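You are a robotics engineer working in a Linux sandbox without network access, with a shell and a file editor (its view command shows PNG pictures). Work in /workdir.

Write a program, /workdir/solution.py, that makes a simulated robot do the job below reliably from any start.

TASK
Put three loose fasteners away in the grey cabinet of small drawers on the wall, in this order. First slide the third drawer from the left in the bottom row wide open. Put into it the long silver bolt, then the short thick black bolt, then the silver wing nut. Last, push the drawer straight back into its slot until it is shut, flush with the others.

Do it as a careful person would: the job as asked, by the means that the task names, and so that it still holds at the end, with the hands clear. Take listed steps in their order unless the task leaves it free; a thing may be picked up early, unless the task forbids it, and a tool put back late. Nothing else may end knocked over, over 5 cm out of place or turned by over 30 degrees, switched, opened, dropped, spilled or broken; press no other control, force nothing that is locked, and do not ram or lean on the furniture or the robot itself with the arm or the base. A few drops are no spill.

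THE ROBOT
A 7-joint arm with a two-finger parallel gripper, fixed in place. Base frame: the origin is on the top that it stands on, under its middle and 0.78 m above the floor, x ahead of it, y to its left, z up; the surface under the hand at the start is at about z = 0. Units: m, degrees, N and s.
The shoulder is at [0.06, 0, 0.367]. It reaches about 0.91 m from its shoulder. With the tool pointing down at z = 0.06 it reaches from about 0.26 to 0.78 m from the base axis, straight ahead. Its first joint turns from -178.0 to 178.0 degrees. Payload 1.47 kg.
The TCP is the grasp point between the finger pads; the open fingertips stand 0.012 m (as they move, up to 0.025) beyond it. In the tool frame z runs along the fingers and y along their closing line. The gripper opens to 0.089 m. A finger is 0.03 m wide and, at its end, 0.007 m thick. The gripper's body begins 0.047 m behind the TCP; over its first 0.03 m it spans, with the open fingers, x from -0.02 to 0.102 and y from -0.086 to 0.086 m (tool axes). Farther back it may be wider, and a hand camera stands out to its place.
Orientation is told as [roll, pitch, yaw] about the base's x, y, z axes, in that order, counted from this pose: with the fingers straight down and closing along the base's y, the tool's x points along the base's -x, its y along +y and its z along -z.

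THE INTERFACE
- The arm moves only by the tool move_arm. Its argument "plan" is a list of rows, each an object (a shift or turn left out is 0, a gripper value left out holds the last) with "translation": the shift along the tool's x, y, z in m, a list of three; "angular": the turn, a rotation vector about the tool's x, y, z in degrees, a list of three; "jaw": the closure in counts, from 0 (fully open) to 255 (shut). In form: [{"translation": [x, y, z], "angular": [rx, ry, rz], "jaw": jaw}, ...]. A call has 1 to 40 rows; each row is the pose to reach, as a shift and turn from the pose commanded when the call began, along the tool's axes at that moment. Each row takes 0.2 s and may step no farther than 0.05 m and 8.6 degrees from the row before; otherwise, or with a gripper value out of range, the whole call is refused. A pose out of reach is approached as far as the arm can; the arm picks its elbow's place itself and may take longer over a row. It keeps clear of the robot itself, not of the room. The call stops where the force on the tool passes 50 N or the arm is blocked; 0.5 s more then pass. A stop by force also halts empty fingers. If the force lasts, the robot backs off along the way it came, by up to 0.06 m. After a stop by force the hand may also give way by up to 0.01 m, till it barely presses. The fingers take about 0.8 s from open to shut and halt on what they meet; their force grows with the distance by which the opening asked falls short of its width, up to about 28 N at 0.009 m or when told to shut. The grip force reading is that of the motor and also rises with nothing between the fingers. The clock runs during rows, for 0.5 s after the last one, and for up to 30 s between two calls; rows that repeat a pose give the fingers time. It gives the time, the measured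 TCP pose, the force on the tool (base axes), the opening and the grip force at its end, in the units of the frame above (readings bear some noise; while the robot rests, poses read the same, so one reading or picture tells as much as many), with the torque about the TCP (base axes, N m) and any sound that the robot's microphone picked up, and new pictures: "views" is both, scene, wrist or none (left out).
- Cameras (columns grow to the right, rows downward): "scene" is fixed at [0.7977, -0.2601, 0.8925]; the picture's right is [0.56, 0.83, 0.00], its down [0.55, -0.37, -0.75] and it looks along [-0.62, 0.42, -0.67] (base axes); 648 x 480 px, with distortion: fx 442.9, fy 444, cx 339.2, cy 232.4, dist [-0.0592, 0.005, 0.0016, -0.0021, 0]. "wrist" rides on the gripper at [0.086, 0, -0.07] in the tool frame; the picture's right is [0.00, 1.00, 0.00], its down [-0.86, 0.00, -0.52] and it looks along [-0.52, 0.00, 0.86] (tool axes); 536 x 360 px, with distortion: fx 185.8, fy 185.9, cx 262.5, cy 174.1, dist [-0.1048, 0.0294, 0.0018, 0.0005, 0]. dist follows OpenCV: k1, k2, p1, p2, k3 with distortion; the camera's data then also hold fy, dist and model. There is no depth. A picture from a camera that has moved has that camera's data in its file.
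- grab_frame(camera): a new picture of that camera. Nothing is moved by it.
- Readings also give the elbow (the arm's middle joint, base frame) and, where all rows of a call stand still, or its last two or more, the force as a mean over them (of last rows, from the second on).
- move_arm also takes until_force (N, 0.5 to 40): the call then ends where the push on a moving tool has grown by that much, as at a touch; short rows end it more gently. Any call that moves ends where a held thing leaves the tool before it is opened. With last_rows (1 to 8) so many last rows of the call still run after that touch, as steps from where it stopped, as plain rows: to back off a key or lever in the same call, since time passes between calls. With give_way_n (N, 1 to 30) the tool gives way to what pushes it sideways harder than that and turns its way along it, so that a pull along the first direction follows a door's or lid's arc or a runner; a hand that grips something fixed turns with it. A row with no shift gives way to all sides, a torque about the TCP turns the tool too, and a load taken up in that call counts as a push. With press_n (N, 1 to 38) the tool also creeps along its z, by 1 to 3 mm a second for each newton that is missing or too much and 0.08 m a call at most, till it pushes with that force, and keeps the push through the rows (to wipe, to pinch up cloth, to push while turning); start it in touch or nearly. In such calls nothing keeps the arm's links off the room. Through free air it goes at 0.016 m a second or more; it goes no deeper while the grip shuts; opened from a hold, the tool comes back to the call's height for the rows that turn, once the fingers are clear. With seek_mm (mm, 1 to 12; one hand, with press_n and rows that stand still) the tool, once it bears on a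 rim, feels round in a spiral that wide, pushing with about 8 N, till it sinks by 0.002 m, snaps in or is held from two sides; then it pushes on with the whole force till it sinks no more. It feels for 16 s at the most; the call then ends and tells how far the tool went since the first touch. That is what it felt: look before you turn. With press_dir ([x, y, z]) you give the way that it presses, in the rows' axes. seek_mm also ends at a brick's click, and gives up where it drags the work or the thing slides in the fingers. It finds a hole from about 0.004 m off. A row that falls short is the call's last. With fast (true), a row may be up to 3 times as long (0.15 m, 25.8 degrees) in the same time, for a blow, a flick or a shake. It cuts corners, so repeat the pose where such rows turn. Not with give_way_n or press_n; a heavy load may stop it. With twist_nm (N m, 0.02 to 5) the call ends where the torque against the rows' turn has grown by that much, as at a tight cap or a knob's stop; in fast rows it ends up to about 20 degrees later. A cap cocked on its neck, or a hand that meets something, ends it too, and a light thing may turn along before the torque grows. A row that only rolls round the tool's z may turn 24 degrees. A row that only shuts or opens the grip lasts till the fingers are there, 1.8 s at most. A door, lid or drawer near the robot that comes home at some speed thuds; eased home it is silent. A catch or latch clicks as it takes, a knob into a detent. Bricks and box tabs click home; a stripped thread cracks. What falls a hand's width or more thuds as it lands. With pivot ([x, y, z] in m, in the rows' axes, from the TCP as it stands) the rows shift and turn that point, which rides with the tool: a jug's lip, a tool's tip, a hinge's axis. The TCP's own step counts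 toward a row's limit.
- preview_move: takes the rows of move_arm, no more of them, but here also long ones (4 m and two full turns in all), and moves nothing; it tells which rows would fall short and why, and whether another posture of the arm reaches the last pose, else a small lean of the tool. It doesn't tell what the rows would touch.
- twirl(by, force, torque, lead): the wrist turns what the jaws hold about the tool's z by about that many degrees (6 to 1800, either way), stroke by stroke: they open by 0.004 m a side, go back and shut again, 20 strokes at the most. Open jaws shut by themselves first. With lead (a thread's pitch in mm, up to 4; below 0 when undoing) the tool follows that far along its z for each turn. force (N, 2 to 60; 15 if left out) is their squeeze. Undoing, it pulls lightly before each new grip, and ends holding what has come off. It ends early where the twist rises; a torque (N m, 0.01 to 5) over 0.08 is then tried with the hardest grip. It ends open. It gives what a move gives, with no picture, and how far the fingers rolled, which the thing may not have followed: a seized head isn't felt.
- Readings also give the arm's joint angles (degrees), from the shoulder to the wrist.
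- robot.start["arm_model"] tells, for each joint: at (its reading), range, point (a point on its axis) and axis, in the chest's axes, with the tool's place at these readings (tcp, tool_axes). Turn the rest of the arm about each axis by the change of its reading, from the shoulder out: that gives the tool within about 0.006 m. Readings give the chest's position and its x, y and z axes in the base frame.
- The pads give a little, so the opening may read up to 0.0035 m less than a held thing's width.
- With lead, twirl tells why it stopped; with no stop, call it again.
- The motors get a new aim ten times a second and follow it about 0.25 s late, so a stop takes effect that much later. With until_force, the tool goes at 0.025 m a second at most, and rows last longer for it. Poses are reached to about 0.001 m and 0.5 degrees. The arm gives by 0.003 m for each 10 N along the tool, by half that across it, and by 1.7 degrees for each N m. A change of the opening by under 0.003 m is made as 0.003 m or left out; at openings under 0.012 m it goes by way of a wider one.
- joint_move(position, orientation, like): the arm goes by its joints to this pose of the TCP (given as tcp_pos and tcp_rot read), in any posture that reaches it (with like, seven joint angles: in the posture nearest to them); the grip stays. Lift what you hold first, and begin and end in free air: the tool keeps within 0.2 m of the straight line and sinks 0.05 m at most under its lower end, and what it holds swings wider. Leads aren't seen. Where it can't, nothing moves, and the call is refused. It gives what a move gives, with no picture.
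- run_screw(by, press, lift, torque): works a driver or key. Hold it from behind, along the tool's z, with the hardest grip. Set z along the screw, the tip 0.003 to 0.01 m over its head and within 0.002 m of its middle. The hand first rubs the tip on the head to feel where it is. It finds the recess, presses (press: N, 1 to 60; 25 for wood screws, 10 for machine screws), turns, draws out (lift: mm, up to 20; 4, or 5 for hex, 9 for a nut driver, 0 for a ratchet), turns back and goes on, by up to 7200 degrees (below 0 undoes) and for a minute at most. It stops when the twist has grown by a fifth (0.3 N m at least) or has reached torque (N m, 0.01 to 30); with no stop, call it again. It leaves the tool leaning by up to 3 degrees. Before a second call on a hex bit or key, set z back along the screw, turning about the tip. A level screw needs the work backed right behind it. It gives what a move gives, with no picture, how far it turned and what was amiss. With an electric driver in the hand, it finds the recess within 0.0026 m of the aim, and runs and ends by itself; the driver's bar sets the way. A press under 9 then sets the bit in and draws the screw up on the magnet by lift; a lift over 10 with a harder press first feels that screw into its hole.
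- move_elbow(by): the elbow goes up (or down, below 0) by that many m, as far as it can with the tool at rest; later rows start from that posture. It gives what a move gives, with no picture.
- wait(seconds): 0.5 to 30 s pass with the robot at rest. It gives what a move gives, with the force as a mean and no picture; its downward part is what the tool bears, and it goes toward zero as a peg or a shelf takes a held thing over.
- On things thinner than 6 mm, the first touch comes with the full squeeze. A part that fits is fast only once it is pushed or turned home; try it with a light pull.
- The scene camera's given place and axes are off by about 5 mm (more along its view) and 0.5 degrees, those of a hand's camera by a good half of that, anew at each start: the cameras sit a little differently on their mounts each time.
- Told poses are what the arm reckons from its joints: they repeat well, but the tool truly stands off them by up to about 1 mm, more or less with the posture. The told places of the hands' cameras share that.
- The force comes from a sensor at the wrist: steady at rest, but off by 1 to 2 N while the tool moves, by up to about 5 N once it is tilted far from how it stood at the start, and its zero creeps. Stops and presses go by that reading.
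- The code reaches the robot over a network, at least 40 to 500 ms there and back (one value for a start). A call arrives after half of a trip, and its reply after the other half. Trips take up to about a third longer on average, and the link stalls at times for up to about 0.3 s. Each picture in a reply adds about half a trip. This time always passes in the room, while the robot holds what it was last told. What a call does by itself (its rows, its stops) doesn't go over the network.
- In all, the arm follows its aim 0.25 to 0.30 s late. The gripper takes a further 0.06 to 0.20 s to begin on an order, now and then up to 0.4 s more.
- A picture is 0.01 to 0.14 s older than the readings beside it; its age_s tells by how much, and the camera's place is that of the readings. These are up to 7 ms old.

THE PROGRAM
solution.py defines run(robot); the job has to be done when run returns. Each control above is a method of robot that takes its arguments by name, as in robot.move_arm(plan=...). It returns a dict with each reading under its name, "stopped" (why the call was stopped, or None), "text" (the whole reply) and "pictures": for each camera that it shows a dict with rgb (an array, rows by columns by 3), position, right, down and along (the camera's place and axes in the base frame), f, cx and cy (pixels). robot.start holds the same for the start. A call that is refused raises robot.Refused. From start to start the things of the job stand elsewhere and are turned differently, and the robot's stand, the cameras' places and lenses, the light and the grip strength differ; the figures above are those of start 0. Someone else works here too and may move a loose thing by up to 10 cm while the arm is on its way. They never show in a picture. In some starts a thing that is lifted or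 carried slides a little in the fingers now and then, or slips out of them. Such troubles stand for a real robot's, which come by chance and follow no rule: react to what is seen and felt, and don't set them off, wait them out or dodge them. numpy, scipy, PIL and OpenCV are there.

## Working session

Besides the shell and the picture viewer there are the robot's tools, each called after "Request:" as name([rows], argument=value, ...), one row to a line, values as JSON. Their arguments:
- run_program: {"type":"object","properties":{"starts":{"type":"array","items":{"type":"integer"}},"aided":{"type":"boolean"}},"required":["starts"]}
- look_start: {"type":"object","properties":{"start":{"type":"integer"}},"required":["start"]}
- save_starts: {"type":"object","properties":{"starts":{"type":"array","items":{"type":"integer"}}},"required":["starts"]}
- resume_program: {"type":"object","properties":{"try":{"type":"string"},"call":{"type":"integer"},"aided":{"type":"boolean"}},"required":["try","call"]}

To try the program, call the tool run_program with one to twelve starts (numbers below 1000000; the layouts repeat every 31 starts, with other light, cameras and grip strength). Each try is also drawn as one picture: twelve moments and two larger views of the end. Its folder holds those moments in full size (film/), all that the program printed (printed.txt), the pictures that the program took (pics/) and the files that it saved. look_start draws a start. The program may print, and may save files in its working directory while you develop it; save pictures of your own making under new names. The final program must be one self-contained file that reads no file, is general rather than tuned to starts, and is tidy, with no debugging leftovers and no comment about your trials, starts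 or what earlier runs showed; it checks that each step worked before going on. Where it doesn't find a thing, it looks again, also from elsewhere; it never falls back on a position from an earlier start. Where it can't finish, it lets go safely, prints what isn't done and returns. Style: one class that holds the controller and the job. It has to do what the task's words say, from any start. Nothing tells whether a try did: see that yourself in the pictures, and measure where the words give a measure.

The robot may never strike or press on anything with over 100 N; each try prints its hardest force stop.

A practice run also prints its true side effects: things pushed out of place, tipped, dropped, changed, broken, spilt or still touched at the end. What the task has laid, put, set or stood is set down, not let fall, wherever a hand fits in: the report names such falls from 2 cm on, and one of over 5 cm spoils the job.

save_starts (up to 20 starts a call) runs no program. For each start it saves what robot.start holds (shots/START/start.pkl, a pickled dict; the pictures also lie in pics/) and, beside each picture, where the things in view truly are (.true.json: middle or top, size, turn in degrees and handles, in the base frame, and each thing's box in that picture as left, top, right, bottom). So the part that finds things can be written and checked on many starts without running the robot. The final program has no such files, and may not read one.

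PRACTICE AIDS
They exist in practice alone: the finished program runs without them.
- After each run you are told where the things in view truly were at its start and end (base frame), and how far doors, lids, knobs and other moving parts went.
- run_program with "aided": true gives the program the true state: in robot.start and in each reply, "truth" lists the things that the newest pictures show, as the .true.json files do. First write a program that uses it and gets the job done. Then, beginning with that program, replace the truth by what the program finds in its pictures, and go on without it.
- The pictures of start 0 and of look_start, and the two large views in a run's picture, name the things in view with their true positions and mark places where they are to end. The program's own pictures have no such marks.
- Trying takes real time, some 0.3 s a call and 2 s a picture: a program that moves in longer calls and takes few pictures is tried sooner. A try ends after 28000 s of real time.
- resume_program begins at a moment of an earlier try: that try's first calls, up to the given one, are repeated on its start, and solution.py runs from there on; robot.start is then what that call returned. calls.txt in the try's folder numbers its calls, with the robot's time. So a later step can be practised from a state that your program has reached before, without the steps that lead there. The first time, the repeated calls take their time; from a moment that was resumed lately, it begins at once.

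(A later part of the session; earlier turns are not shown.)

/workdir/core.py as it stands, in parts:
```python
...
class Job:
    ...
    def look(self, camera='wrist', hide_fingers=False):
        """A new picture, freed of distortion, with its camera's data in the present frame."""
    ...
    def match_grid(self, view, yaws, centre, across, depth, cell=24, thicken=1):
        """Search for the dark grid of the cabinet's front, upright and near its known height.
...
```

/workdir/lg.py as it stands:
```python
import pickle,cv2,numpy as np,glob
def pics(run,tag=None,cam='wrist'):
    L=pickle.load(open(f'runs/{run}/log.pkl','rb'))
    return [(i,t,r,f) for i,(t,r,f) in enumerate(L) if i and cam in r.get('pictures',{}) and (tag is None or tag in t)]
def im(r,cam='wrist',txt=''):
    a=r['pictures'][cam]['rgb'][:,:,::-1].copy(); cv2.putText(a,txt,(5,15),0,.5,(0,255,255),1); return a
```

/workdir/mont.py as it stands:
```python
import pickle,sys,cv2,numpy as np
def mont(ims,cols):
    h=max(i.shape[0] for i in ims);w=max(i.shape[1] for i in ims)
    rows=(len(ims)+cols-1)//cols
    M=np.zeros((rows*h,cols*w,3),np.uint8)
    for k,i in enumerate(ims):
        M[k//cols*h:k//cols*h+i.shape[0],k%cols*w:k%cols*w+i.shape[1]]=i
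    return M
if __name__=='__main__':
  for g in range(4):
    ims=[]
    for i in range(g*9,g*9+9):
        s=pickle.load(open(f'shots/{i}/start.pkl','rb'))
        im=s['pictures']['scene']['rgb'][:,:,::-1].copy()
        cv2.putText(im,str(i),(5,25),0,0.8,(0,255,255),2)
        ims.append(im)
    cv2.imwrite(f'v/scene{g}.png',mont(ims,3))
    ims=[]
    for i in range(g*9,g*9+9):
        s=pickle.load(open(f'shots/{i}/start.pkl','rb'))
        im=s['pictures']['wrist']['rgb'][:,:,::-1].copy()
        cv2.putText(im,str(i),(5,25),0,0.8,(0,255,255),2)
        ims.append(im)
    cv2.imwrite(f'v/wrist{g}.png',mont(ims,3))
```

```bash
cd /workdir && cmp core.py solution.py && wc -l core.py && ls runs/022_start90 runs/022_start90/pics runs/022_start90/film && cat runs/022_start90/calls.txt && cat runs/022_start90/printed.txt
```

```text
743 core.py
runs/022_start90:
calls.txt
film
film.png
pics
printed.txt
solution.py

runs/022_start90/film:
00_0s.png
01_0s.png
02_2s.png
03_2s.png
04_12s.png
05_12s.png
06_17s.png
07_17s.png
08_23s.png
09_23s.png
10_25s.png
11_25s.png

runs/022_start90/pics:
000_scene.json
000_scene.png
000_wrist.json
000_wrist.png
002_scene.json
002_scene.png
005_wrist.json
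005_wrist.png
006_scene.json
006_scene.png
1 1.4 s move_arm
2 1.6 s grab_frame
3 12.2 s joint_move
4 12.3 s grab_frame
5 17.1 s grab_frame
6 22.8 s joint_move
7 24.5 s move_arm
Stopped: the cabinet is out of reach. Not done: open the drawer, put away the long bolt, put away the black bolt, put away the wing nut, shut the drawer.
```

```bash
cd /workdir && sed -n 1,420p core.py
```

```text
"""Put a long bolt, a black bolt and a wing nut away in a drawer of the wall cabinet.

Poses are kept in the cabinet frame once the cabinet is found: the origin lies on the bench
under the front of the shut drawer, x runs to the right, y into the wall and z up (m, rad).
"""
from collections import namedtuple
from contextlib import suppress
from functools import partial
from itertools import islice, product

import cv2
import numpy as np
from scipy.ndimage import uniform_filter1d
from scipy.spatial.transform import Rotation, Slerp

# The hand and the robot's stand (base frame).
FINGERS_DOWN = np.diag([-1.0, 1.0, -1.0])
FULL_OPENING = 0.0888
TIP = 0.025
FINGER_ROWS = 26
SHOULDER = np.array([0.06, 0.0, 0.0])
PLATE = np.array([[-0.135, -0.135, 0.1], [0.14, -0.135, 0.1], [0.14, 0.205, 0.1], [-0.135, 0.205, 0.1]])
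HAND_BOXES = np.array([[[-0.016, -0.056, -0.075], [0.016, 0.056, -0.02]],
                       [[-0.032, -0.04, -0.2], [0.032, 0.04, -0.047]],
                       [[-0.057, -0.02, -0.13], [0.108, 0.02, -0.06]]])
TILTS = (0, 4, 8, 12, 17, 23, 30)
SKEWS = (0, 15, -15, 30, -30, 45, -45)

# The cabinet: four by four drawers, each with a flat tab.
COLUMN, ROW, LOWEST_SHELF = 0.097, 0.073, 0.219
TARGET_COLUMN = 2
TAB_HEIGHT, TAB_WIDTH, TAB_TOUCH = 0.264, 0.056, -0.047
TRAVEL, DRAWER_FLOOR = 0.125, 0.232

# The bench and its clear front strip (x, y from and to), and places from which they are seen.
BENCH = np.array([[-0.35, -0.64], [0.48, -0.21]])
CLEAR_STRIP = np.array([[-0.35, -0.64], [0.48, -0.35]])
SURVEYS = ((0.08, -0.49, 0.25), (0.26, -0.47, 0.2), (-0.08, -0.47, 0.2))
OVERVIEWS = ((-0.06, -0.32, 0.25), (0.14, -0.32, 0.25), (0.08, -0.49, 0.25))
LYING = 0.008

# rods: from, to, radius and corners along the fastener's heading (mm); reach: how far its middle
# may lie from its most striking part (mm); opening and shifts: how wide and where along it the
# fingers come down; span: the widest grip that is still good; spot: y and lean of the hand
# where it is set down in the drawer.
FASTENERS = {
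    'long bolt': dict(rods=((-29, -22, 8, 6), (-22, 29, 4.3, 10)), reach=30, opening=0.036,
                      shifts=(0.005, -0.004, 0.014, 0.022), span=0.016, spot=(-0.046, 16)),
    'black bolt': dict(rods=((-16, 0, 9.5, 6), (0, 16, 5.7, 10)), reach=18, opening=0.044,
                       shifts=(0, -0.012, 0.01), span=0.037, spot=(-0.097, 2)),
    'wing nut': dict(reach=18, opening=0.036, shifts=(0, -0.01, 0.01), span=0.026, spot=(-0.075, 8)),
}
WING = ((5, 2), (5, 8), (12, 18), (17, 19), (19, 15), (17, 10))

Sighting = namedtuple('Sighting', 'score place heading view')
Grasp = namedtuple('Grasp', 'heading pos rot opening')


class Job:
    def __init__(self, robot):
        self.robot = robot
        self.state = robot.start
        self.origin, self.axes = np.zeros(3), np.eye(3)
        self.loose = list(FASTENERS)
        self.contents = self.grasp = None
        self.overviews = {}
        self.doubtful, self.failed = [], []
        model = robot.start['arm_model']
        chest = np.array(robot.start['chest position'])
        self.model_angles = np.radians(model['at'])
        self.limits = np.radians(model['range'])
        self.model_points = np.array(model['point']) + chest
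        self.model_axes = np.array(model['axis'])
        self.model_tcp = np.array(model['tcp']) + chest
        self.model_tool = Rotation.from_matrix(np.array(model['tool_axes']).T).as_matrix()

    # ---------------------------------------------------------------- readings

    @property
    def pos(self):
        return self.axes.T @ (self.state['tcp_pos'] - self.origin)

    @property
    def rot(self):
        turn = Rotation.from_euler('xyz', self.state['tcp_rot'], degrees=True)
        return self.axes.T @ turn.as_matrix() @ FINGERS_DOWN

    @property
    def joints(self):
        return np.radians(self.state['joint angles'])

    @property
    def width(self):
        return self.state['width']

    @property
    def holding(self):
        return self.width > 0.003 and self.state['gripper_force'] > 8

    @property
    def shoulder(self):
        return self.axes.T @ (SHOULDER - self.origin)

    # ---------------------------------------------------------------- kinematics

    @staticmethod
    def turn(axis, angle):
        return Rotation.from_rotvec(np.multiply(axis, angle)).as_matrix()

    def downward(self, heading, lean=(0.0, 0.0)):
        """Fingers down, the camera's side towards heading, the tips swung out by lean."""
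        return (self.turn([lean[1], -lean[0], 0], 1) @ self.turn([0, 0, 1], heading + np.pi)
                @ FINGERS_DOWN)

    def facing(self, pitch=10):
        """Fingers towards the wall and pitch degrees down, the camera on top."""
        return self.downward(np.pi / 2, (0, np.radians(90 - pitch)))

    def forward(self, joints):
        """The tool's place and axes, and each joint's point and axis."""
        turns = Rotation.from_rotvec(self.model_axes * (joints - self.model_angles)[:, None])
        rot, shift = self.axes.T, -self.axes.T @ self.origin
        points, axes = [], []
        for point, axis, turn in zip(self.model_points, self.model_axes, turns.as_matrix()):
            points.append(rot @ point + shift)
            axes.append(rot @ axis)
            rot, shift = rot @ turn, shift + rot @ (point - turn @ point)
        return rot @ self.model_tcp + shift, rot @ self.model_tool, np.array(points), np.array(axes)

    def inverse(self, pos, rot, joints):
        """The joint angles near the given ones that reach a pose, or None."""
        for _ in range(60):
            at, held, points, axes = self.forward(joints)
            error = np.r_[pos - at, 0.3 * Rotation.from_matrix(rot @ held.T).as_rotvec()]
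            if np.linalg.norm(error) < 3e-4:
                return joints
            jacobian = np.vstack([np.cross(axes, at - points).T, 0.3 * axes.T])
            step = jacobian.T @ np.linalg.solve(jacobian @ jacobian.T + 4e-4 * np.eye(6), error)
            joints = np.clip(joints + step * min(1, 0.4 / np.abs(step).max()),
                             self.limits[:, 0] + 0.04, self.limits[:, 1] - 0.04)
        return None

    def posture(self, pos, rot):
        """Joint angles for a pose, with the elbow up and the arm turned towards it."""
        out = self.axes @ (pos - self.shoulder)
        azimuth = np.arctan2(out[1], out[0])
        if rot[2, 2] > -0.6:
            return self.inverse(pos, rot, np.array([azimuth, 0, 0, 2, 1.5, 1.2, -2.3]))
        camera_side = self.axes @ rot[:, 0]
        roll = self.wrap(azimuth - np.arctan2(camera_side[1], camera_side[0]))
        return self.inverse(pos, rot, np.array([azimuth, 0.3, 0, 2, 0, 0.8, roll]))

    @staticmethod
    def wrap(angle):
        return (angle + np.pi) % (2 * np.pi) - np.pi

    # ---------------------------------------------------------------- moves

    def jaw(self, opening):
        return int(np.clip(round(255 * (1 - opening / FULL_OPENING)), 0, 255))

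    def grip(self, opening):
        self.state = self.robot.move_arm(plan=[{'jaw': self.jaw(opening)}])

    def rows(self, places, turns):
        angles = (Rotation.from_matrix(self.rot.T) * turns).as_rotvec(degrees=True)
        return [{'translation': shift.tolist(), 'angular': angle.tolist()}
                for shift, angle in zip((places - self.pos) @ self.rot, angles)]

    def move(self, *poses, step=0.035, opening=None, **guards):
        """Go straight from pose to pose, easing in and out. False if stopped or short."""
        places = np.array([self.pos] + [pos for pos, _ in poses])
        turns = Rotation.from_matrix([self.rot] + [rot for _, rot in poses])
        lengths = np.maximum(np.linalg.norm(np.diff(places, axis=0), axis=1) / step,
                             (turns[:-1].inv() * turns[1:]).magnitude() / 0.125)
        marks = np.r_[0, np.cumsum(lengths + 1e-3)]
        paces = np.cumsum(np.r_[0.5, np.ones(int(marks[-1])), 0.5, 0.15, 0])
        times = np.minimum(paces / paces[-1] * marks[-1], marks[-1])
        places = np.column_stack([np.interp(times, marks, along) for along in places.T])
        turns = Slerp(marks, turns)(times)
        for part in np.array_split(np.arange(len(times)), (len(times) + 39) // 40):
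            plan = self.rows(places[part], turns[part])
            if opening is not None:
                plan[0]['jaw'] = self.jaw(opening)
            self.state = self.robot.move_arm(plan=plan, **guards)
            if self.state['stopped'] or np.linalg.norm(self.pos - places[part[-1]]) > 0.01:
                return False
        return True

    def touch(self, *poses, step=0.002, force=3):
        """Go slowly through the poses till something is felt. False if nothing was."""
        self.move(*poses, step=step, until_force=force)
        return bool(self.state['stopped'])

    def shift(self, x=0.0, y=0.0, z=0.0, **options):
        return self.move((self.pos + [x, y, z], self.rot), **options)

    def swing(self, pos, rot, joints=None):
        """Go to a pose in free air by the joints. False if the arm can't."""
        pos = np.asarray(pos, float)
        joints = self.posture(pos, rot) if joints is None else joints
        if joints is None:
            return False
        angles = Rotation.from_matrix(self.axes @ rot @ FINGERS_DOWN).as_euler('xyz', degrees=True)
        try:
            self.state = self.robot.joint_move(position=(self.origin + self.axes @ pos).tolist(),
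                                               orientation=angles.tolist(),
                                               like=np.degrees(joints).tolist())
        except self.robot.Refused:
            return False
        return not self.state['stopped']

    @staticmethod
    def require(condition, trouble):
        if not condition:
            raise RuntimeError(trouble)

    # ---------------------------------------------------------------- pictures

    def look(self, camera='wrist', hide_fingers=False):
        """A new picture, freed of distortion, with its camera's data in the present frame."""
        picture = self.robot.grab_frame(camera=camera)['pictures'][camera]
        rgb, cx, cy = np.array(picture['rgb'], np.float32), picture['cx'], picture['cy']
        if hide_fingers:
            rgb[int(cy) + FINGER_ROWS:] = np.nan
        lens = np.array([[picture['f'], 0, cx], [0, picture.get('fy', picture['f']), cy], [0, 0, 1]])
        padded = lens + [[0, 0, 60], [0, 0, 60], [0, 0, 0]]
        distortion = np.array(picture.get('dist', np.zeros(5)), float)
        maps = cv2.initUndistortRectifyMap(lens, distortion, None, padded,
                                           (rgb.shape[1] + 120, rgb.shape[0] + 120), cv2.CV_32FC1)
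        axes = np.array([picture['right'], picture['down'], picture['along']]) @ self.axes
        return dict(rgb=cv2.remap(rgb, *maps, cv2.INTER_CUBIC, borderValue=[np.nan] * 3).clip(0, 255),
                    matrix=padded @ axes, place=self.axes.T @ (picture['position'] - self.origin))

    @staticmethod
    def level_view(view, image, corner, column_step, row_step, size):
        """What the picture shows on a level plane; nan where it shows nothing."""
        plane = view['matrix'] @ np.c_[column_step, row_step, corner - view['place']]
        return cv2.warpPerspective(image, plane, size, flags=cv2.INTER_LINEAR | cv2.WARP_INVERSE_MAP,
                                   borderValue=[np.nan] * 3)

    def top_view(self, view, corner, size):
        """A level patch as seen from above, one pixel to a millimetre."""
        return self.level_view(view, view['rgb'], corner, [0.001, 0, 0], [0, 0.001, 0], size)

    def match_grid(self, view, yaws, centre, across, depth, cell=24, thicken=1):
        """Search for the dark grid of the cabinet's front, upright and near its known height.

        For each yaw the picture is cut into level slices around centre. Gives the best
        score, its yaw and the place of the target drawer's front.
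        """
        grey = cv2.erode(view['rgb'].mean(2), np.ones((thicken, thicken)))
        grey = np.log(cv2.GaussianBlur(grey, (0, 0), 0.75 + 0.25 * thicken) + 8)
        dx, dy, side = COLUMN / cell, 1.5 * COLUMN / cell, cell // 8
        depths = np.arange(*depth, dy)
        size = (int((across[1] - across[0]) / dx) + 4 * cell, len(depths))
        count = size[0] - 4 * cell
        heights = LOWEST_SHELF + ROW / 6 * np.arange(-1, 26)

        def groove(before, middle, after):
            return np.nan_to_num(np.clip((np.minimum(before, after) - middle) / 0.08, -1, 1))

        best = (-1.0, 0.0, centre)
        for yaw, rise in product(yaws, (-0.004, 0, 0.004)):
            right, inward, _ = self.turn([0, 0, 1], yaw).T
            corner = centre + right * (across[0] - (TARGET_COLUMN + 0.5) * COLUMN) + inward * depth[0]
            slices = np.array([self.level_view(view, grey, corner + [0, 0, z], right * dx, inward * dy, size)
                               for z in heights + rise])
            level = (groove(slices[0:25:6], slices[1:26:6], slices[2:27:6]).mean(0)
                     - groove(slices[3:22:6], slices[4:23:6], slices[5:24:6]).clip(0).mean(0))
            level = uniform_filter1d(level, 4 * cell)[:, 2 * cell:2 * cell + count]
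            fronts = slices[[k for k in range(24) if k % 6 >= 3]]
            fronts = np.pad(fronts, ((0, 0), (0, 0), (side, side)), constant_values=np.nan)
            grooves = groove(fronts[..., :-2 * side], fronts[..., side:-side], fronts[..., 2 * side:])
            lines, marks = grooves.mean(0), grooves.clip(0).mean(0)
            upright = sum(weight * lines[:, k * cell:k * cell + count]
                          for k, weight in enumerate((0.5, 1, 1, 1, 0.5))) / 4
            upright -= np.mean([marks[:, k * cell // 6:k * cell // 6 + count]
                                for k in range(24) if k % 6 in (2, 3, 4)], axis=0)
            score = (level + upright + np.minimum(level, upright)) / 3
            score[depths < (view['place'] - centre) @ inward + 0.08] = -1
            row, column = np.unravel_index(score.argmax(), score.shape)
            if score[row, column] > best[0]:
                place = centre + right * (across[0] + dx * column) + inward * depths[row]
                best = (score[row, column], yaw, place)
        return best

    def set_frame(self, yaw, place):
        self.origin = self.origin + self.axes @ place
        self.axes = self.axes @ self.turn([0, 0, 1], yaw)

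    # ---------------------------------------------------------------- the cabinet

    def find_cabinet(self):
        """Find the cabinet roughly, looking round from high above the robot's stand."""
        def search(camera):
            return self.match_grid(self.look(camera), np.radians(np.arange(-180, 180, 3)),
                                   SHOULDER, (-0.6, 0.7), (0.3, 0.8))

        self.shift(z=max(0, 0.6 - self.pos[2]))
        score, _, place = search('scene')
        guesses = [np.degrees(np.arctan2(place[1], place[0] - SHOULDER[0]))] if score > 0.1 else []
        for azimuth in [*np.clip(guesses, -90, 100), 45, -10, 95, -60, 20, 70, -35]:
            joints = np.radians([azimuth, -28, 0, 113, 0, 63, -165])
            self.swing(*self.forward(joints)[:2], joints)
            score, yaw, place = max(search('wrist'), search('scene'), key=lambda found: found[0])
            if score > 0.15:
                self.set_frame(yaw, place)
                return
        raise RuntimeError('the cabinet was not found')

    def face_drawer(self):
        """Stand before the cabinet and fix its frame from close by."""
        for height in (0.36, 0.39, 0.34, 0.42):
            self.require(self.swing((0, -0.18, height), self.facing(15)), 'the cabinet is out of reach')
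            score, yaw, place = self.match_grid(self.look(), np.radians(np.arange(-8, 9)), np.zeros(3),
                                                (-0.25, 0.25), (-0.08, 0.08), cell=48, thicken=3)
            if score < 0.2:
                continue
            self.set_frame(yaw, place)
            if np.linalg.norm(place) < 0.04:
                return
        raise RuntimeError('the drawer was not made out')

    def tab_pose(self, y):
        return np.array([0, y, TAB_HEIGHT]), self.facing()

    def pinches_tab(self):
        return abs(self.width - TAB_WIDTH) < 0.004

    def open_drawer(self):
        """Feel where the shut drawer's tab ends, pinch it by its sides and draw it to the stop.

        The pinched tab draws the hand onto the drawer's middle line, which fixes the frame.
        """
        self.move(self.tab_pose(TAB_TOUCH - 0.045), self.tab_pose(TAB_TOUCH - 0.022), opening=0)
        self.require(self.touch(self.tab_pose(TAB_TOUCH + 0.018)), "the drawer's tab was not felt")
        self.set_frame(0, np.array([0, self.pos[1] - TAB_TOUCH, 0]))
        self.shift(y=-0.012)
        for _ in range(4):
            self.grip(TAB_WIDTH + 0.022)
            self.touch(self.tab_pose(-0.030), step=0.008, force=4)
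            self.grip(0)
            self.require(self.pinches_tab(), "the drawer's tab was not caught")
            aside = self.pos[0]
            self.set_frame(0, np.array([aside, 0, 0]))
            if abs(aside) < 0.0025:
                break
        start = self.pos[1]
        self.move(self.tab_pose(start - TRAVEL + 0.008), step=0.01)
        self.set_frame(np.arctan2(self.pos[0], start - self.pos[1]), np.zeros(3))
        self.touch(self.tab_pose(start - TRAVEL - 0.01), step=0.0015, force=6)
        opened = start - self.pos[1] > TRAVEL - 0.006 and self.pinches_tab()
        self.grip(TAB_WIDTH + 0.02)
        self.move((self.pos + [0, -0.035, 0], self.facing()), (np.array([0, -0.2, 0.36]), self.facing(25)))
        self.require(opened, 'the drawer did not open')

    def shut_drawer(self):
        """Push the drawer home by its tab, till the tab is felt where it was at first."""
        self.require(self.swing((0, -0.21, 0.36), self.facing(25)), 'the drawer is out of reach')
        drawn_out = TAB_TOUCH - TRAVEL
        self.move(self.tab_pose(drawn_out - 0.03), self.tab_pose(drawn_out - 0.01), opening=0)
        self.move(self.tab_pose(TAB_TOUCH - 0.008), step=0.008)
        for force in (5, 15, 30):
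            self.touch(self.tab_pose(TAB_TOUCH + 0.012), step=0.0015, force=force)
            gap = TAB_TOUCH - self.pos[1]
            if gap < 0.001:
                break
        self.move(self.tab_pose(TAB_TOUCH - 0.05), (np.array([0, -0.18, 0.36]), self.facing(15)))
        self.require(gap < 0.001, 'the drawer stands out by %.0f mm' % (1000 * gap))

    def over_drawer(self, y=-0.24, z=0.345, tilt=8):
        return np.array([0, y, z]), self.downward(-np.pi / 2, (0, np.radians(tilt)))

    def drawer_gain(self):
        """Look into the open drawer; gives the area that changed since the last look (mm2)."""
        self.move(self.over_drawer(-0.082), opening=FULL_OPENING)
        floor = self.top_view(self.look(), np.array([-0.032, -0.118, DRAWER_FLOOR + LYING]), (64, 118))
        floor = np.log(cv2.GaussianBlur(floor.mean(2), (0, 0), 1.2) + 8)
        change = floor - (floor if self.contents is None else self.contents)
        self.contents = floor
        self.move(self.over_drawer())
        return np.sum(abs(change - np.nanmedian(change)) > 0.2)

    # ---------------------------------------------------------------- seeing the fasteners

    @staticmethod
    def disc(size):
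        return cv2.getStructuringElement(cv2.MORPH_ELLIPSE, (size, size))

    @staticmethod
    def solids(name):
        """A lying fastener as convex solids (mm), each with how much it stands out."""
        def ring(radius, corners):
            angles = 2 * np.pi / corners * np.arange(corners)
            return radius * np.c_[np.cos(angles), np.sin(angles)]

        if name != 'wing nut':
            return [([[x, y, 8 + z] for x in ends for y, z in ring(radius, corners)], 1)
                    for *ends, radius, corners in FASTENERS[name]['rods']]
        wings = [([[side * x, y, z] for x, z in WING for y in (-1.1, 1.1)], 0.6) for side in (1, -1)]
        return wings + [([[x, y, z] for z in (low, 8) for x, y in ring(radius, 12)], shade)
                        for low, radius, shade in ((0, 6.2, 0.5), (8, 6.2, 1), (8, 2.8, 0.1))]

    def silhouette(self, name, heading, eye):
        """A fastener in a top view taken from eye (mm from it), and a mask with a margin."""
        shape, mask = np.zeros((2, 85, 85), np.uint8)
        for corners, shade in self.solids(name):
            corners = corners @ self.turn([0, 0, 1], heading).T
            seen = eye[:2] + (corners[:, :2] - eye[:2]) * (eye[2] - 1000 * LYING) / (eye[2] - corners[:, 2:])
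            hull = cv2.convexHull(np.int32(np.round(16 * (seen + 42))))
            cv2.fillConvexPoly(shape, hull, int(255 * shade), shift=4)
            cv2.fillConvexPoly(mask, hull, 1, shift=4)
        return (cv2.GaussianBlur(np.float32(shape) / 255, (0, 0), np.linalg.norm(eye) / 230),
                np.float32(cv2.dilate(mask, self.disc(17))))

    def novelty(self, top, earlier):
        """How far each pixel of a top view belongs to a small thing that wasn't there earlier."""
        now, then = (np.log(cv2.GaussianBlur(image, (0, 0), 1) + 10) for image in (top, earlier))
        small = np.maximum(*(cv2.morphologyEx(np.nan_to_num(now), hat, self.disc(23))
```

```bash
cd /workdir && sed -n 420,743p core.py
```

```text
        small = np.maximum(*(cv2.morphologyEx(np.nan_to_num(now), hat, self.disc(23))
                             for hat in (cv2.MORPH_TOPHAT, cv2.MORPH_BLACKHAT)))
        now -= np.nanmedian(now - then, axis=(0, 1))
        change = np.maximum(now - cv2.dilate(then, None), cv2.erode(then, None) - now)
        void = np.isnan(change + then).any(2) | (top[..., 1] > 1.6 * top[..., 0])
        return 70 * np.where(void, 0, np.minimum(change, small).clip(0, 0.85).max(2))

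    @staticmethod
    def contrast(top, name):
        """How far each pixel of a top view is black, or silver, rather than green like the bench."""
        green = top[..., 1] > 1.15 * top[..., 0]
        bench = np.median(top[green], axis=0) if green.any() else np.full(3, 50, np.float32)
        red, green, blue = cv2.split(np.where(np.isnan(top), bench, top) / bench[1])
        return 75 * red - 100 * green if name == 'black bolt' else 50 * np.sqrt(np.minimum(red, blue) + 0.2)

    def relief(self, view, name, corner, size):
        """A top view and how far each pixel stands out, from an earlier view if there is one."""
        top = self.top_view(view, corner, size)
        if 'earlier' in view:
            tint = self.novelty(top, self.top_view(view['earlier'], corner, size))
        else:
            tint = self.contrast(top, name)
        smooth = cv2.GaussianBlur(tint, (0, 0), 2)
        grounds = (cv2.morphologyEx(smooth, cv2.MORPH_OPEN, np.ones(box)) for box in ((35, 35), (1, 81)))
        return np.nan_to_num(top), tint - np.maximum(*grounds)

    def fit(self, view, name, near):
        """Fit a fastener's silhouette near a place. Gives the score, place and heading."""
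        reach = FASTENERS[name]['reach']
        top, relief = (image[58 - reach:reach - 58, 58 - reach:reach - 58]
                       for image in self.relief(view, name, near + [-0.1, -0.1, LYING], (201, 201)))

        def match(heading):
            shape, mask = self.silhouette(name, heading, 1000 * (view['place'] - near))
            scores = cv2.matchTemplate(relief, shape, cv2.TM_CCOEFF_NORMED, mask=mask)
            _, score, _, corner = cv2.minMaxLoc(np.nan_to_num(scores, posinf=0))
            return score, corner, heading, shape, mask

        best = max(map(match, np.radians(np.arange(0, 360, 12))), key=lambda found: found[0])
        score, (x, y), heading, shape, mask = max(map(match, best[2] + np.radians([-6, -3, 0, 3, 6])),
                                                  key=lambda found: found[0])
        relief, top = relief[y:y + 85, x:x + 85], top[y:y + 85, x:x + 85]
        place = near + np.array([x - reach, y - reach, 0]) / 1000
        inner, outer = shape > 0.6 * shape.max(), (mask > 0) & (shape < 0.05)
        colour, around = top[inner].mean(0) + 1, top[outer]
        colourless = 0.88 < colour[1] / colour[0] < 1.38
        score *= colourless * min(1, (relief[inner].mean() - relief[outer].mean()) / 15)
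        if 'earlier' not in view:
            past_edge = place[1] + (np.nonzero(outer)[0] - 42) / 1000 < BENCH[0, 1] + 0.03
            on_bench = np.mean((around[:, 1] > 1.15 * around[:, 0]) | past_edge)
            shade = colour[1] / (np.median(around[:, 1]) + 1)
            right_shade = shade < 0.82 if name == 'black bolt' else shade > 1.2
            score *= right_shade * np.clip(2 * on_bench - 0.8, 0, 1)
        return Sighting(score, place, heading, view)

    def under_plate(self, place):
        x, y, _ = self.origin + self.axes @ place
        return PLATE[0, 0] < x < PLATE[2, 0] and PLATE[0, 1] < y < PLATE[2, 1]

    def spot(self, view, name, area, least=0.6):
        """The best sighting of a fastener that the picture gives within an area, or None."""
        corner, size = np.r_[area[0] - 0.05, 0], np.int32(1000 * (area[1] - area[0]) + 100)
        relief = cv2.GaussianBlur(self.relief(view, name, corner + [0, 0, LYING], tuple(size))[1], (0, 0), 4)
        summits = (relief == cv2.dilate(relief, np.ones((31, 31)))) & (relief > 7)
        peaks = np.argwhere(summits[50:-50, 50:-50]) + 50
        plain = {key: view[key] for key in view if key != 'earlier'}
        sightings = []
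        for row, column in sorted(peaks, key=lambda at: -relief[tuple(at)])[:12]:
            near = corner + [column / 1000, row / 1000, 0]
            if self.under_plate(near):
                continue
            seen = self.fit(view, name, near)
            doubts = sum(np.linalg.norm((seen.place - at)[:2]) < 0.02 for at in self.doubtful)
            weight = seen.score - 0.08 * doubts
            if weight > least and all(self.fit(plain, other, near).score < max(0.65, seen.score)
                                      for other in self.loose if other != name):
                sightings.append(seen._replace(score=weight))
        return max(sightings, key=lambda seen: seen.score, default=None)

    def survey(self, places):
        """Look down on the bench from one place after another; gives each place with its picture."""
        self.grip(FULL_OPENING)
        for x, y, height in places:
            pose = self.above(np.array([x, y, 0]), -np.pi / 2, height)
            if pose and self.swing(*pose):
                yield (x, y, height), self.look(hide_fingers=True)

    def search(self, name, places, area, least=0.6):
        """The first sighting of a fastener within an area from any of the places, or None."""
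        sightings = (self.spot(view, name, area, least) for _, view in self.survey(places))
        return next(filter(None, sightings), None)

    def search_changes(self, name):
        """Find a fallen fastener as what is new on the bench, and its height by the lines of sight."""
        views = (dict(view, earlier=self.overviews[at]) for at, view in self.survey(self.overviews))
        sightings = list(filter(None, (self.spot(view, name, BENCH, least=0.45) for view in views)))
        if not sightings:
            return None
        best = max(sightings, key=lambda seen: seen.score)
        heights = np.arange(0, 0.03, 0.002)[:, None]
        tracks = np.array([seen.place + (seen.view['place'] - seen.place) * heights / seen.view['place'][2]
                           for seen in sightings if np.linalg.norm(seen.place - best.place) < 0.03])
        return best._replace(place=tracks[:, tracks.var(0).sum(1).argmin()].mean(0))

    def look_closely(self, name, place):
        area = np.clip(place[:2] + [[-0.12], [0.12]], *CLEAR_STRIP)
        return self.spot(self.look(hide_fingers=True), name, area)

    # ---------------------------------------------------------------- moving the fasteners

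    def leaning(self, pos, heading, tilt):
        """Fingers down, but leant along the arm to help with a place very near or very far."""
        out = (pos - self.shoulder)[:2]
        distance = np.linalg.norm(out)
        return self.downward(heading, out / distance * np.radians(tilt) * (1 if distance > 0.45 else -1))

    def easy(self, pos, rot):
        joints = self.posture(pos, rot)
        return joints is not None and 35 < np.degrees(joints[3]) < 176 and abs(joints[6]) < 2.9

    def above(self, pos, heading, distance=0.1):
        """The most upright pose that points at pos from a distance and is reached with ease, or None."""
        turns = (self.leaning(pos, heading, tilt) for tilt in TILTS)
        poses = ((pos - distance * rot[:, 2], rot) for rot in turns)
        return next((pose for pose in poses if self.easy(*pose)), None)

    def plate_clearance(self, pos, rot):
        """The gap between the hand and the rim of the plate that the robot stands on."""
        rim = np.linspace(PLATE, np.roll(PLATE, 1, axis=0), 60).reshape(-1, 3)
        rim = ((np.vstack([rim, rim - [0, 0, 0.02]]) - self.origin) @ self.axes - pos) @ rot
        return min(np.linalg.norm(rim - np.clip(rim, *box), axis=1).min() for box in HAND_BOXES)

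    def grasp_cost(self, grasp, seen, occupied):
        """How awkward a grasp is: lopsided, a long turn away, with the camera over the clutter,
        near the robot's plate, with the fingertips on other things, or like one that has failed."""
        heading, pos, rot, opening = grasp
        over_clutter = max(0, 0.11 * rot[1, 0] + min(0, pos[1] - CLEAR_STRIP[1, 1] + 0.02))
        if over_clutter > 0.05:
            return np.inf
        tips = [[x, side * (opening / 2 + y), TIP - LYING]
                for x, y, side in product((-0.012, 0, 0.012), (0, 0.005, 0.01), (1, -1))]
        columns, rows, _ = np.int32(1000 * (pos + tips @ rot.T - seen.place) + 80.5).T
        repeats = sum(np.linalg.norm(pos - other.pos) + abs(opening - other.opening)
                      + 0.02 * abs(np.sin(heading - other.heading)) < 0.006 for other in self.failed)
        return (70 * rot[2, 1] ** 2 + 0.3 * np.sin(heading) - 0.3 * rot[:, 0] @ self.rot[:, 0]
                + 60 * over_clutter + 400 * max(0, 0.01 - self.plate_clearance(pos, rot))
                + 12 * max(0, occupied[rows, columns].mean() - 0.06) + 1.5 * repeats)

    def grasps(self, name, seen):
        """The ways to take a fastener that the arm reaches, the plainest and least awkward first."""
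        kind, options = FASTENERS[name], []
        top = self.top_view(seen.view, seen.place + [-0.08, -0.08, LYING], (161, 161))
        red, green, _ = cv2.split(cv2.GaussianBlur(top, (0, 0), 1.5))
        occupied = green < 1.12 * red
        along = self.turn([0, 0, 1], seen.heading)[:, 0]
        for flip, askew, tilt, shift, wider in product((0, np.pi), np.radians(SKEWS), TILTS,
                                                       kind['shifts'], (0, 0.01, -0.012)):
            heading, opening = seen.heading + flip + askew, kind['opening'] + wider + 0.02 * abs(askew)
            rot = self.leaning(seen.place, heading, tilt)
            droop = (opening / 2 + 0.007) * abs(rot[2, 1]) + 0.011 * abs(rot[2, 0])
            pos = seen.place + shift * along + [0, 0, LYING] - (TIP + droop - LYING) * rot[:, 2]
            grasp = Grasp(heading, pos, rot, opening)
            oddness = tilt / 10 + 4 * abs(askew) + 80 * abs(wider) + 80 * abs(shift - kind['shifts'][0])
            options.append((oddness + self.grasp_cost(grasp, seen, occupied), grasp))
        options.sort(key=lambda option: option[0])
        return (grasp for cost, grasp in options if cost < np.inf and self.easy(grasp.pos, grasp.rot))

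    @staticmethod
    def short_of(grasp, distance):
        return grasp.pos - distance * grasp.rot[:, 2], grasp.rot

    def hover(self, grasp):
        """A pose over a grasp, or before it, where the hand has room to turn; or None."""
        return self.above(np.minimum(grasp.pos, [np.inf, CLEAR_STRIP[1, 1], np.inf]), grasp.heading, 0.125)

    def close_to(self, pos, rot):
        return np.linalg.norm(pos - self.pos) < 0.04 and self.rot[:, 0] @ rot[:, 0] > -0.2

    def in_reach(self, grasp):
        places = np.array([self.short_of(grasp, distance)[0] for distance in (0.08, 0.035, -0.006)])
        plan = self.rows(places, Rotation.from_matrix([grasp.rot] * 3))
        plan[0]['jaw'] = self.jaw(grasp.opening)
        return 'every row is in reach' in self.robot.preview_move(plan=plan)['text']

    def approach(self, name):
        """Find a fastener, hover over it and look again. Gives the grasp to take it, or None."""
        in_the_clear = self.search(name, SURVEYS, CLEAR_STRIP)
        seen = in_the_clear or self.search_changes(name) or self.search(name, OVERVIEWS, BENCH, least=0.66)
        if seen is None:
            self.require(self.doubtful, 'the %s was not found' % name)
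            self.doubtful = []
            return None
        for looks in range(5):
            for grasp in islice(self.grasps(name, seen), 60):
                hover = self.hover(grasp)
                if hover is None:
                    continue
                if looks and self.close_to(*hover):
                    if self.in_reach(grasp):
                        return grasp
                elif self.swing(*hover):
                    break
            else:
                return None
            place = seen.place
            seen = self.look_closely(name, place) if in_the_clear else seen
            if seen is None:
                self.doubtful.append(place)
                return None
        return None

    def descend(self, grasp, opening=None):
        """Feel down along a grasp. False if something is met well before it."""
        self.move(self.short_of(grasp, 0.11), opening=opening)
        if not self.touch(self.short_of(grasp, 0.025), step=0.005, force=5):
            self.touch(self.short_of(grasp, TIP - 0.007 - grasp.pos[2]), step=0.003)
        return self.pos[2] < grasp.pos[2] + 0.007

    def lift(self, grasp):
        clear = self.short_of(grasp, max(0.09, self.pos[2] + 0.01 - grasp.pos[2]))
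        return self.move(clear, self.hover(grasp), step=0.025)

    def pick(self, name, grasp):
        """Come down around a fastener, shut the fingers and lift. False if it isn't held then."""
        if self.descend(grasp, grasp.opening):
            self.shift(z=max(0, 1.2 * grasp.opening ** 2 - 0.01 * abs(grasp.rot[2, 1])))
            self.grip(0)
            if not (self.holding and self.width < FASTENERS[name]['span']):
                self.grip(grasp.opening)
        if not self.holding:
            self.doubtful.append(grasp.pos)
            self.failed.append(grasp)
        return self.lift(grasp) and self.holding

    def carry(self, pos, rot):
        """Take the hand to a downward pose, round the stand and turning the way its wrist allows."""
        roll = self.posture(pos, rot)[6] - self.joints[6]
        heading = np.arctan2(self.rot[1, 0], self.rot[0, 0])
        sweep = self.wrap(np.arctan2(rot[1, 0], rot[0, 0]) - heading + roll) - roll
        start, lean = self.pos, self.rot[:2, 2]
        poses = []
        for part in (0.2, 0.4, 0.6, 0.8):
            place = start + (pos - start) * part
            out = (place - self.shoulder) * [1, 1, 0]
            place += out * max(0, 0.3 / np.linalg.norm(out) - 1)
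            poses.append((place, self.downward(heading + sweep * part, lean + (rot[:2, 2] - lean) * part)))
        return self.move(*poses, (pos, rot))

    def set_down(self, y, tilt):
        """Lower the held thing into the drawer and let go if it comes to bear low enough."""
        floor = DRAWER_FLOOR + TIP
        entry = self.over_drawer(-0.082, tilt=tilt)
        if not self.move(entry):
            return
        inside = self.over_drawer(np.clip(y, -0.09, -0.07), floor + 0.03, tilt)
        if not self.touch(inside, self.over_drawer(y, floor + 0.018, tilt), step=0.006):
            self.touch(self.over_drawer(y, floor - 0.006, tilt))
        if self.holding and self.pos[2] < floor + 0.025:
            self.grip(self.width + 0.0045)
        way_out = [(self.pos + [0, 0, 0.018], self.rot), inside] if self.pos[2] < floor + 0.025 else []
        self.move(*way_out, entry, step=0.012)

    def put_back(self, grasp):
        """Lay the held thing down again where it was taken."""
        self.carry(*self.hover(grasp))
        self.descend(grasp)
        self.grip(self.width + 0.012)
        self.lift(grasp)

    def put_away(self, name):
        """Take a fastener to the drawer, anew after each mishap, till it is seen inside."""
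        self.doubtful, self.failed = [], []
        for _ in range(14):
            grasp = self.grasp = self.approach(name)
            if grasp is None:
                continue
            if self.pick(name, grasp) and self.carry(*self.over_drawer()):
                for y, tilt in (FASTENERS[name]['spot'], (-0.075, 8)):
                    if self.holding:
                        self.set_down(y, tilt)
                if self.holding:
                    self.move(self.over_drawer())
                elif self.drawer_gain() > 60:
                    self.loose.remove(name)
                    return
            if self.holding:
                self.put_back(grasp)
        raise RuntimeError('the %s could not be put away' % name)

    # ---------------------------------------------------------------- the job

    def prepare(self):
        """Find and open the drawer, and note how it and the bench look before anything is moved."""
        self.find_cabinet()
        self.face_drawer()
        self.open_drawer()
        self.require(self.swing(*self.over_drawer()), 'the drawer is out of reach')
        self.drawer_gain()
        self.overviews = dict(self.survey(OVERVIEWS))

    def let_go(self):
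        """Lay down or release what the hand still holds, and draw the hand back."""
        if self.holding and self.grasp:
            self.put_back(self.grasp)
        elif self.holding:
            self.grip(self.width + 0.02)
        self.move((self.pos - 0.04 * self.rot[:, 2], self.rot))

    def run(self):
        steps = [('open the drawer', self.prepare),
                 *(('put away the ' + name, partial(self.put_away, name)) for name in FASTENERS),
                 ('shut the drawer', self.shut_drawer)]
        for done, (_, step) in enumerate(steps):
            try:
                step()
            except (RuntimeError, self.robot.Refused) as trouble:
                print('Stopped: %s. Not done: %s.' % (trouble, ', '.join(label for label, _ in steps[done:])))
                with suppress(self.robot.Refused):
                    self.let_go()
                return


def run(robot):
    Job(robot).run()
```

View /workdir/runs/022_start90/film.png

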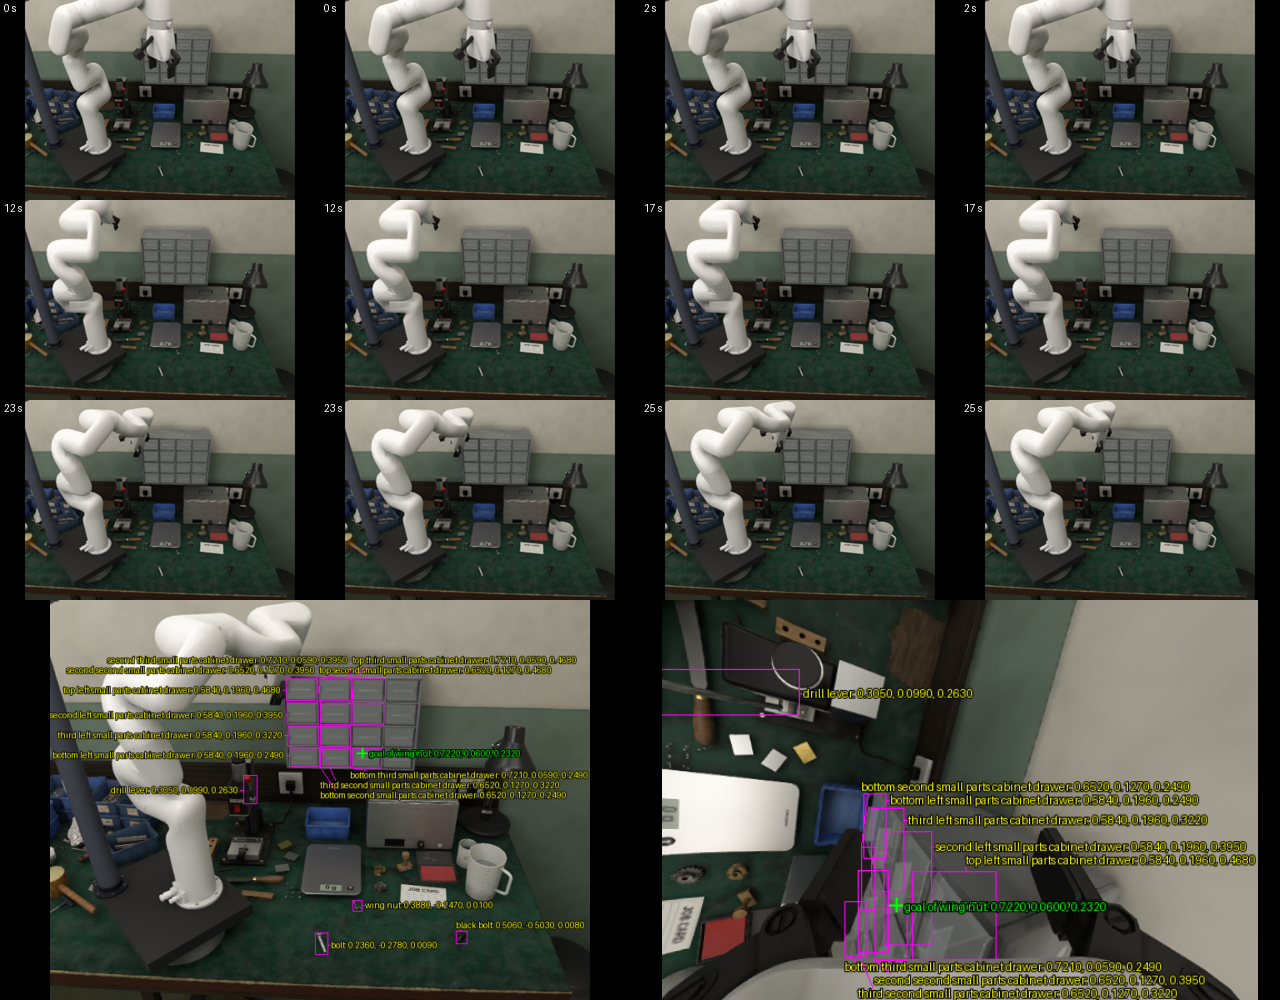

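```bash
cd /workdir && cat runs/022_start90/pics/005_wrist.json; echo; cat runs/022_start90/pics/002_scene.json; echo; ls; cat chk.py; cat mk.sh; sed -n 1,60p t25.py
```

```text
{"position": [0.278, 0.2506, 0.6027], "right": [-0.5282, 0.8377, 0.1381], "down": [0.459, 0.1449, 0.8766], "along": [0.7143, 0.5264, -0.4611], "f": 185.8, "cx": 262.5, "cy": 174.1, "fy": 185.9, "dist": [-0.1048, 0.0294, 0.0018, 0.0005, 0], "model": "radial", "age_s": 0.022}
{"position": [-0.2902, -0.9135, 0.9739], "right": [0.7413, -0.6712, 0.0], "down": [-0.3624, -0.4002, -0.8417], "along": [0.565, 0.6239, -0.5399], "f": 583.9, "cx": 339.2, "cy": 232.4, "fy": 585.3, "dist": [-0.0592, 0.005, 0.0016, -0.0021, 0], "model": "radial", "age_s": 0.099}
cam.py
chk.py
core.py
core_v1.py
core_v2.py
core_v3.py
core_v4.py
core_v5.py
det.py
det2.py
dev.py
ds.pkl
ds.py
e1.py
e2.py
e3.py
e4.py
e5.py
ed.py
edit1.py
edit2.py
edit3.py
edit4.py
edit5.py
edit6.py
edit7.py
edit8.py
explib.py
kin.py
lg.py
mk.sh
mm.py
mont.py
pics
r2.pkl
rep.py
runs
shots
solution.py
start0
summ.py
summ2.py
t1.py
t10.py
t11.py
t12.py
t13.py
t14.py
t15.py
t16.py
t17.py
t18.py
t19.py
t2.py
t20.py
t21.py
t22.py
t23.py
t24.py
t25.py
t26.py
t27.py
t28.py
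t29.py
t3.py
t4.py
t5.py
t6.py
t7.py
t8.py
t9.py
v
import sys,glob,json,cv2,numpy as np
from mont import mont
ims=[]
for run in sorted(glob.glob('runs/%s_*'%sys.argv[1])):
    J=sorted(glob.glob(run+'/pics/*_wrist.json')); last=json.load(open(J[-1]))
    D=[j for j in J if np.linalg.norm(np.subtract(json.load(open(j))['position'],last['position']))<.005]
    a=cv2.imread(D[-1][:-4]+'png')[70:230,192:332]; a=cv2.resize(a,None,fx=2,fy=2,interpolation=cv2.INTER_CUBIC)
    a=(a*(130/np.percentile(a,70))).clip(0,255).astype(np.uint8)
    cv2.putText(a,run.split('start')[1],(4,18),0,.6,(0,255,255),2); ims.append(a)
    C=[l.split() for l in open(run+'/calls.txt')]
    pv=[i for i,c in enumerate(C) if c[-1]=='preview_move']
    tries=[]
    for i in pv:
        n=0
        while C[i+1+n][-1]=='move_arm': n+=1
        if n: tries.append('%d:%d%s'%(i+1,n,C[i+1+n][-1][0]))
    print(run[5:],'drawer looks',len(D),'picks (call:moves,next)',*tries)
cv2.imwrite('v/a.png',mont(ims,5))
#!/bin/sh
(cat core.py; echo "DROPS=${1:-0}"; cat dev.py) > solution.py; python3 -c "import solution"
from lg import *
import core
from mont import mont
np.set_printoptions(suppress=True,linewidth=200,precision=0)
def job(run):
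    L=pickle.load(open(f'runs/{run}/log.pkl','rb'))
    class R:
        start=L[0][1]
        def grab_frame(s,camera): return s.rep
    j=core.Job(R()); j.origin,j.axes=L[-1][2]
    return j,L
def view(j,r):
    j.robot.rep=r; return j.look(hide_fingers=True)
def crop(j,v,p,n=100,k=2):
    top=np.nan_to_num(j.top_view(v,np.r_[p[0]/1e3-n/1e3,p[1]/1e3-n/1e3,.008],(2*n+1,2*n+1)))
    return np.ascontiguousarray((cv2.resize(top,None,fx=k,fy=k,interpolation=cv2.INTER_CUBIC).clip(0,170)[::-1,:,::-1]*1.5).astype(np.uint8))
if __name__=='__main__':
    ims=[]
    j,L=job('015_start31')
    P=[r for t,r,f in L[1:] if r.get('pictures') and 'search_strip' in t]
    for r in P[4:7]:
        v=view(j,r); s=j.spot(v,'long bolt',core.CLEAR_STRIP); print(v['place']*1e3,s and (s.score*100,s.place*1e3))
        ims.append(crop(j,v,(-212,-466)))
    for run,p in (('015_start31',(55,-259)),('015_start26',(150,-330)),('015_start33',(200,-320))):
        j,L=job(run)
        Q=[r for t,r,f in L[1:] if r.get('pictures') and 'search_ch' in t]
        ims.append(crop(j,view(j,Q[1]),p))
    cv2.imwrite('v/a.png',mont(ims,3))
```

Request:
save_starts(starts=[90])

```text
shots/90: start.pkl, pics/000_scene.true.json, pics/000_wrist.true.json
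```

```bash
cd /workdir && cat > t30.py <<'EOF'
import pickle,json,cv2,numpy as np,core
np.set_printoptions(suppress=True,linewidth=200,precision=3)
def load(p):
    d=json.load(open(p+'.json')); d['rgb']=cv2.imread(p+'.png')[...,::-1]; return d
class R:
    start=pickle.load(open('shots/90/start.pkl','rb'))
    def grab_frame(s,camera): return {'pictures':{camera:s.pic}}
j=core.Job(R())
for n in ('002_scene','005_wrist','006_scene'):
    j.robot.pic=load('runs/022_start90/pics/'+n)
    s,y,p=j.match_grid(j.look(n[4:]),np.radians(np.arange(-180,180,3)),core.SHOULDER,(-.6,.7),(.3,.8))
    print(n,s,np.degrees(y),p,np.degrees(np.arctan2(p[1],p[0]-.06)))
t=json.load(open('shots/90/pics/000_scene.true.json'))
for o in (t if isinstance(t,list) else t.get('things',t)): 
    if 'bottom third' in str(o) or 'top left' in str(o) or o.get('name','').endswith('cabinet'): print(o)
print(R.start['joint angles'],R.start['tcp_pos'])
EOF
python3 t30.py
```

```text
002_scene 0.09043184 -45.0 [0.682 0.008 0.   ] 0.7051765991198498
005_wrist 0.024681399 33.0 [-0.453  0.408  0.   ] 141.5058116326149
006_scene 0.4499359 -45.0 [0.682 0.008 0.   ] 0.7051765991198498
{'name': 'bottom third small parts cabinet drawer', 'centre': [0.721, 0.059, 0.249], 'handles': [[0.662, 0.0, 0.264]], 'moves': 'slides', 'axis': [-0.71, -0.71, 0.0], 'now': 0.0, 'shut_open': [0.0, 0.125], 'box': [362, 178, 397, 201]}
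{'name': 'bottom third small parts cabinet drawer inside', 'top': [0.722, 0.06, 0.232], 'size': [0.083, 0.145], 'yaw': -45.0}
[-68.0, -12.3, 1.4, 83.4, 0.3, 108.8, 113.5] [0.2071, -0.333, 0.6022]
```

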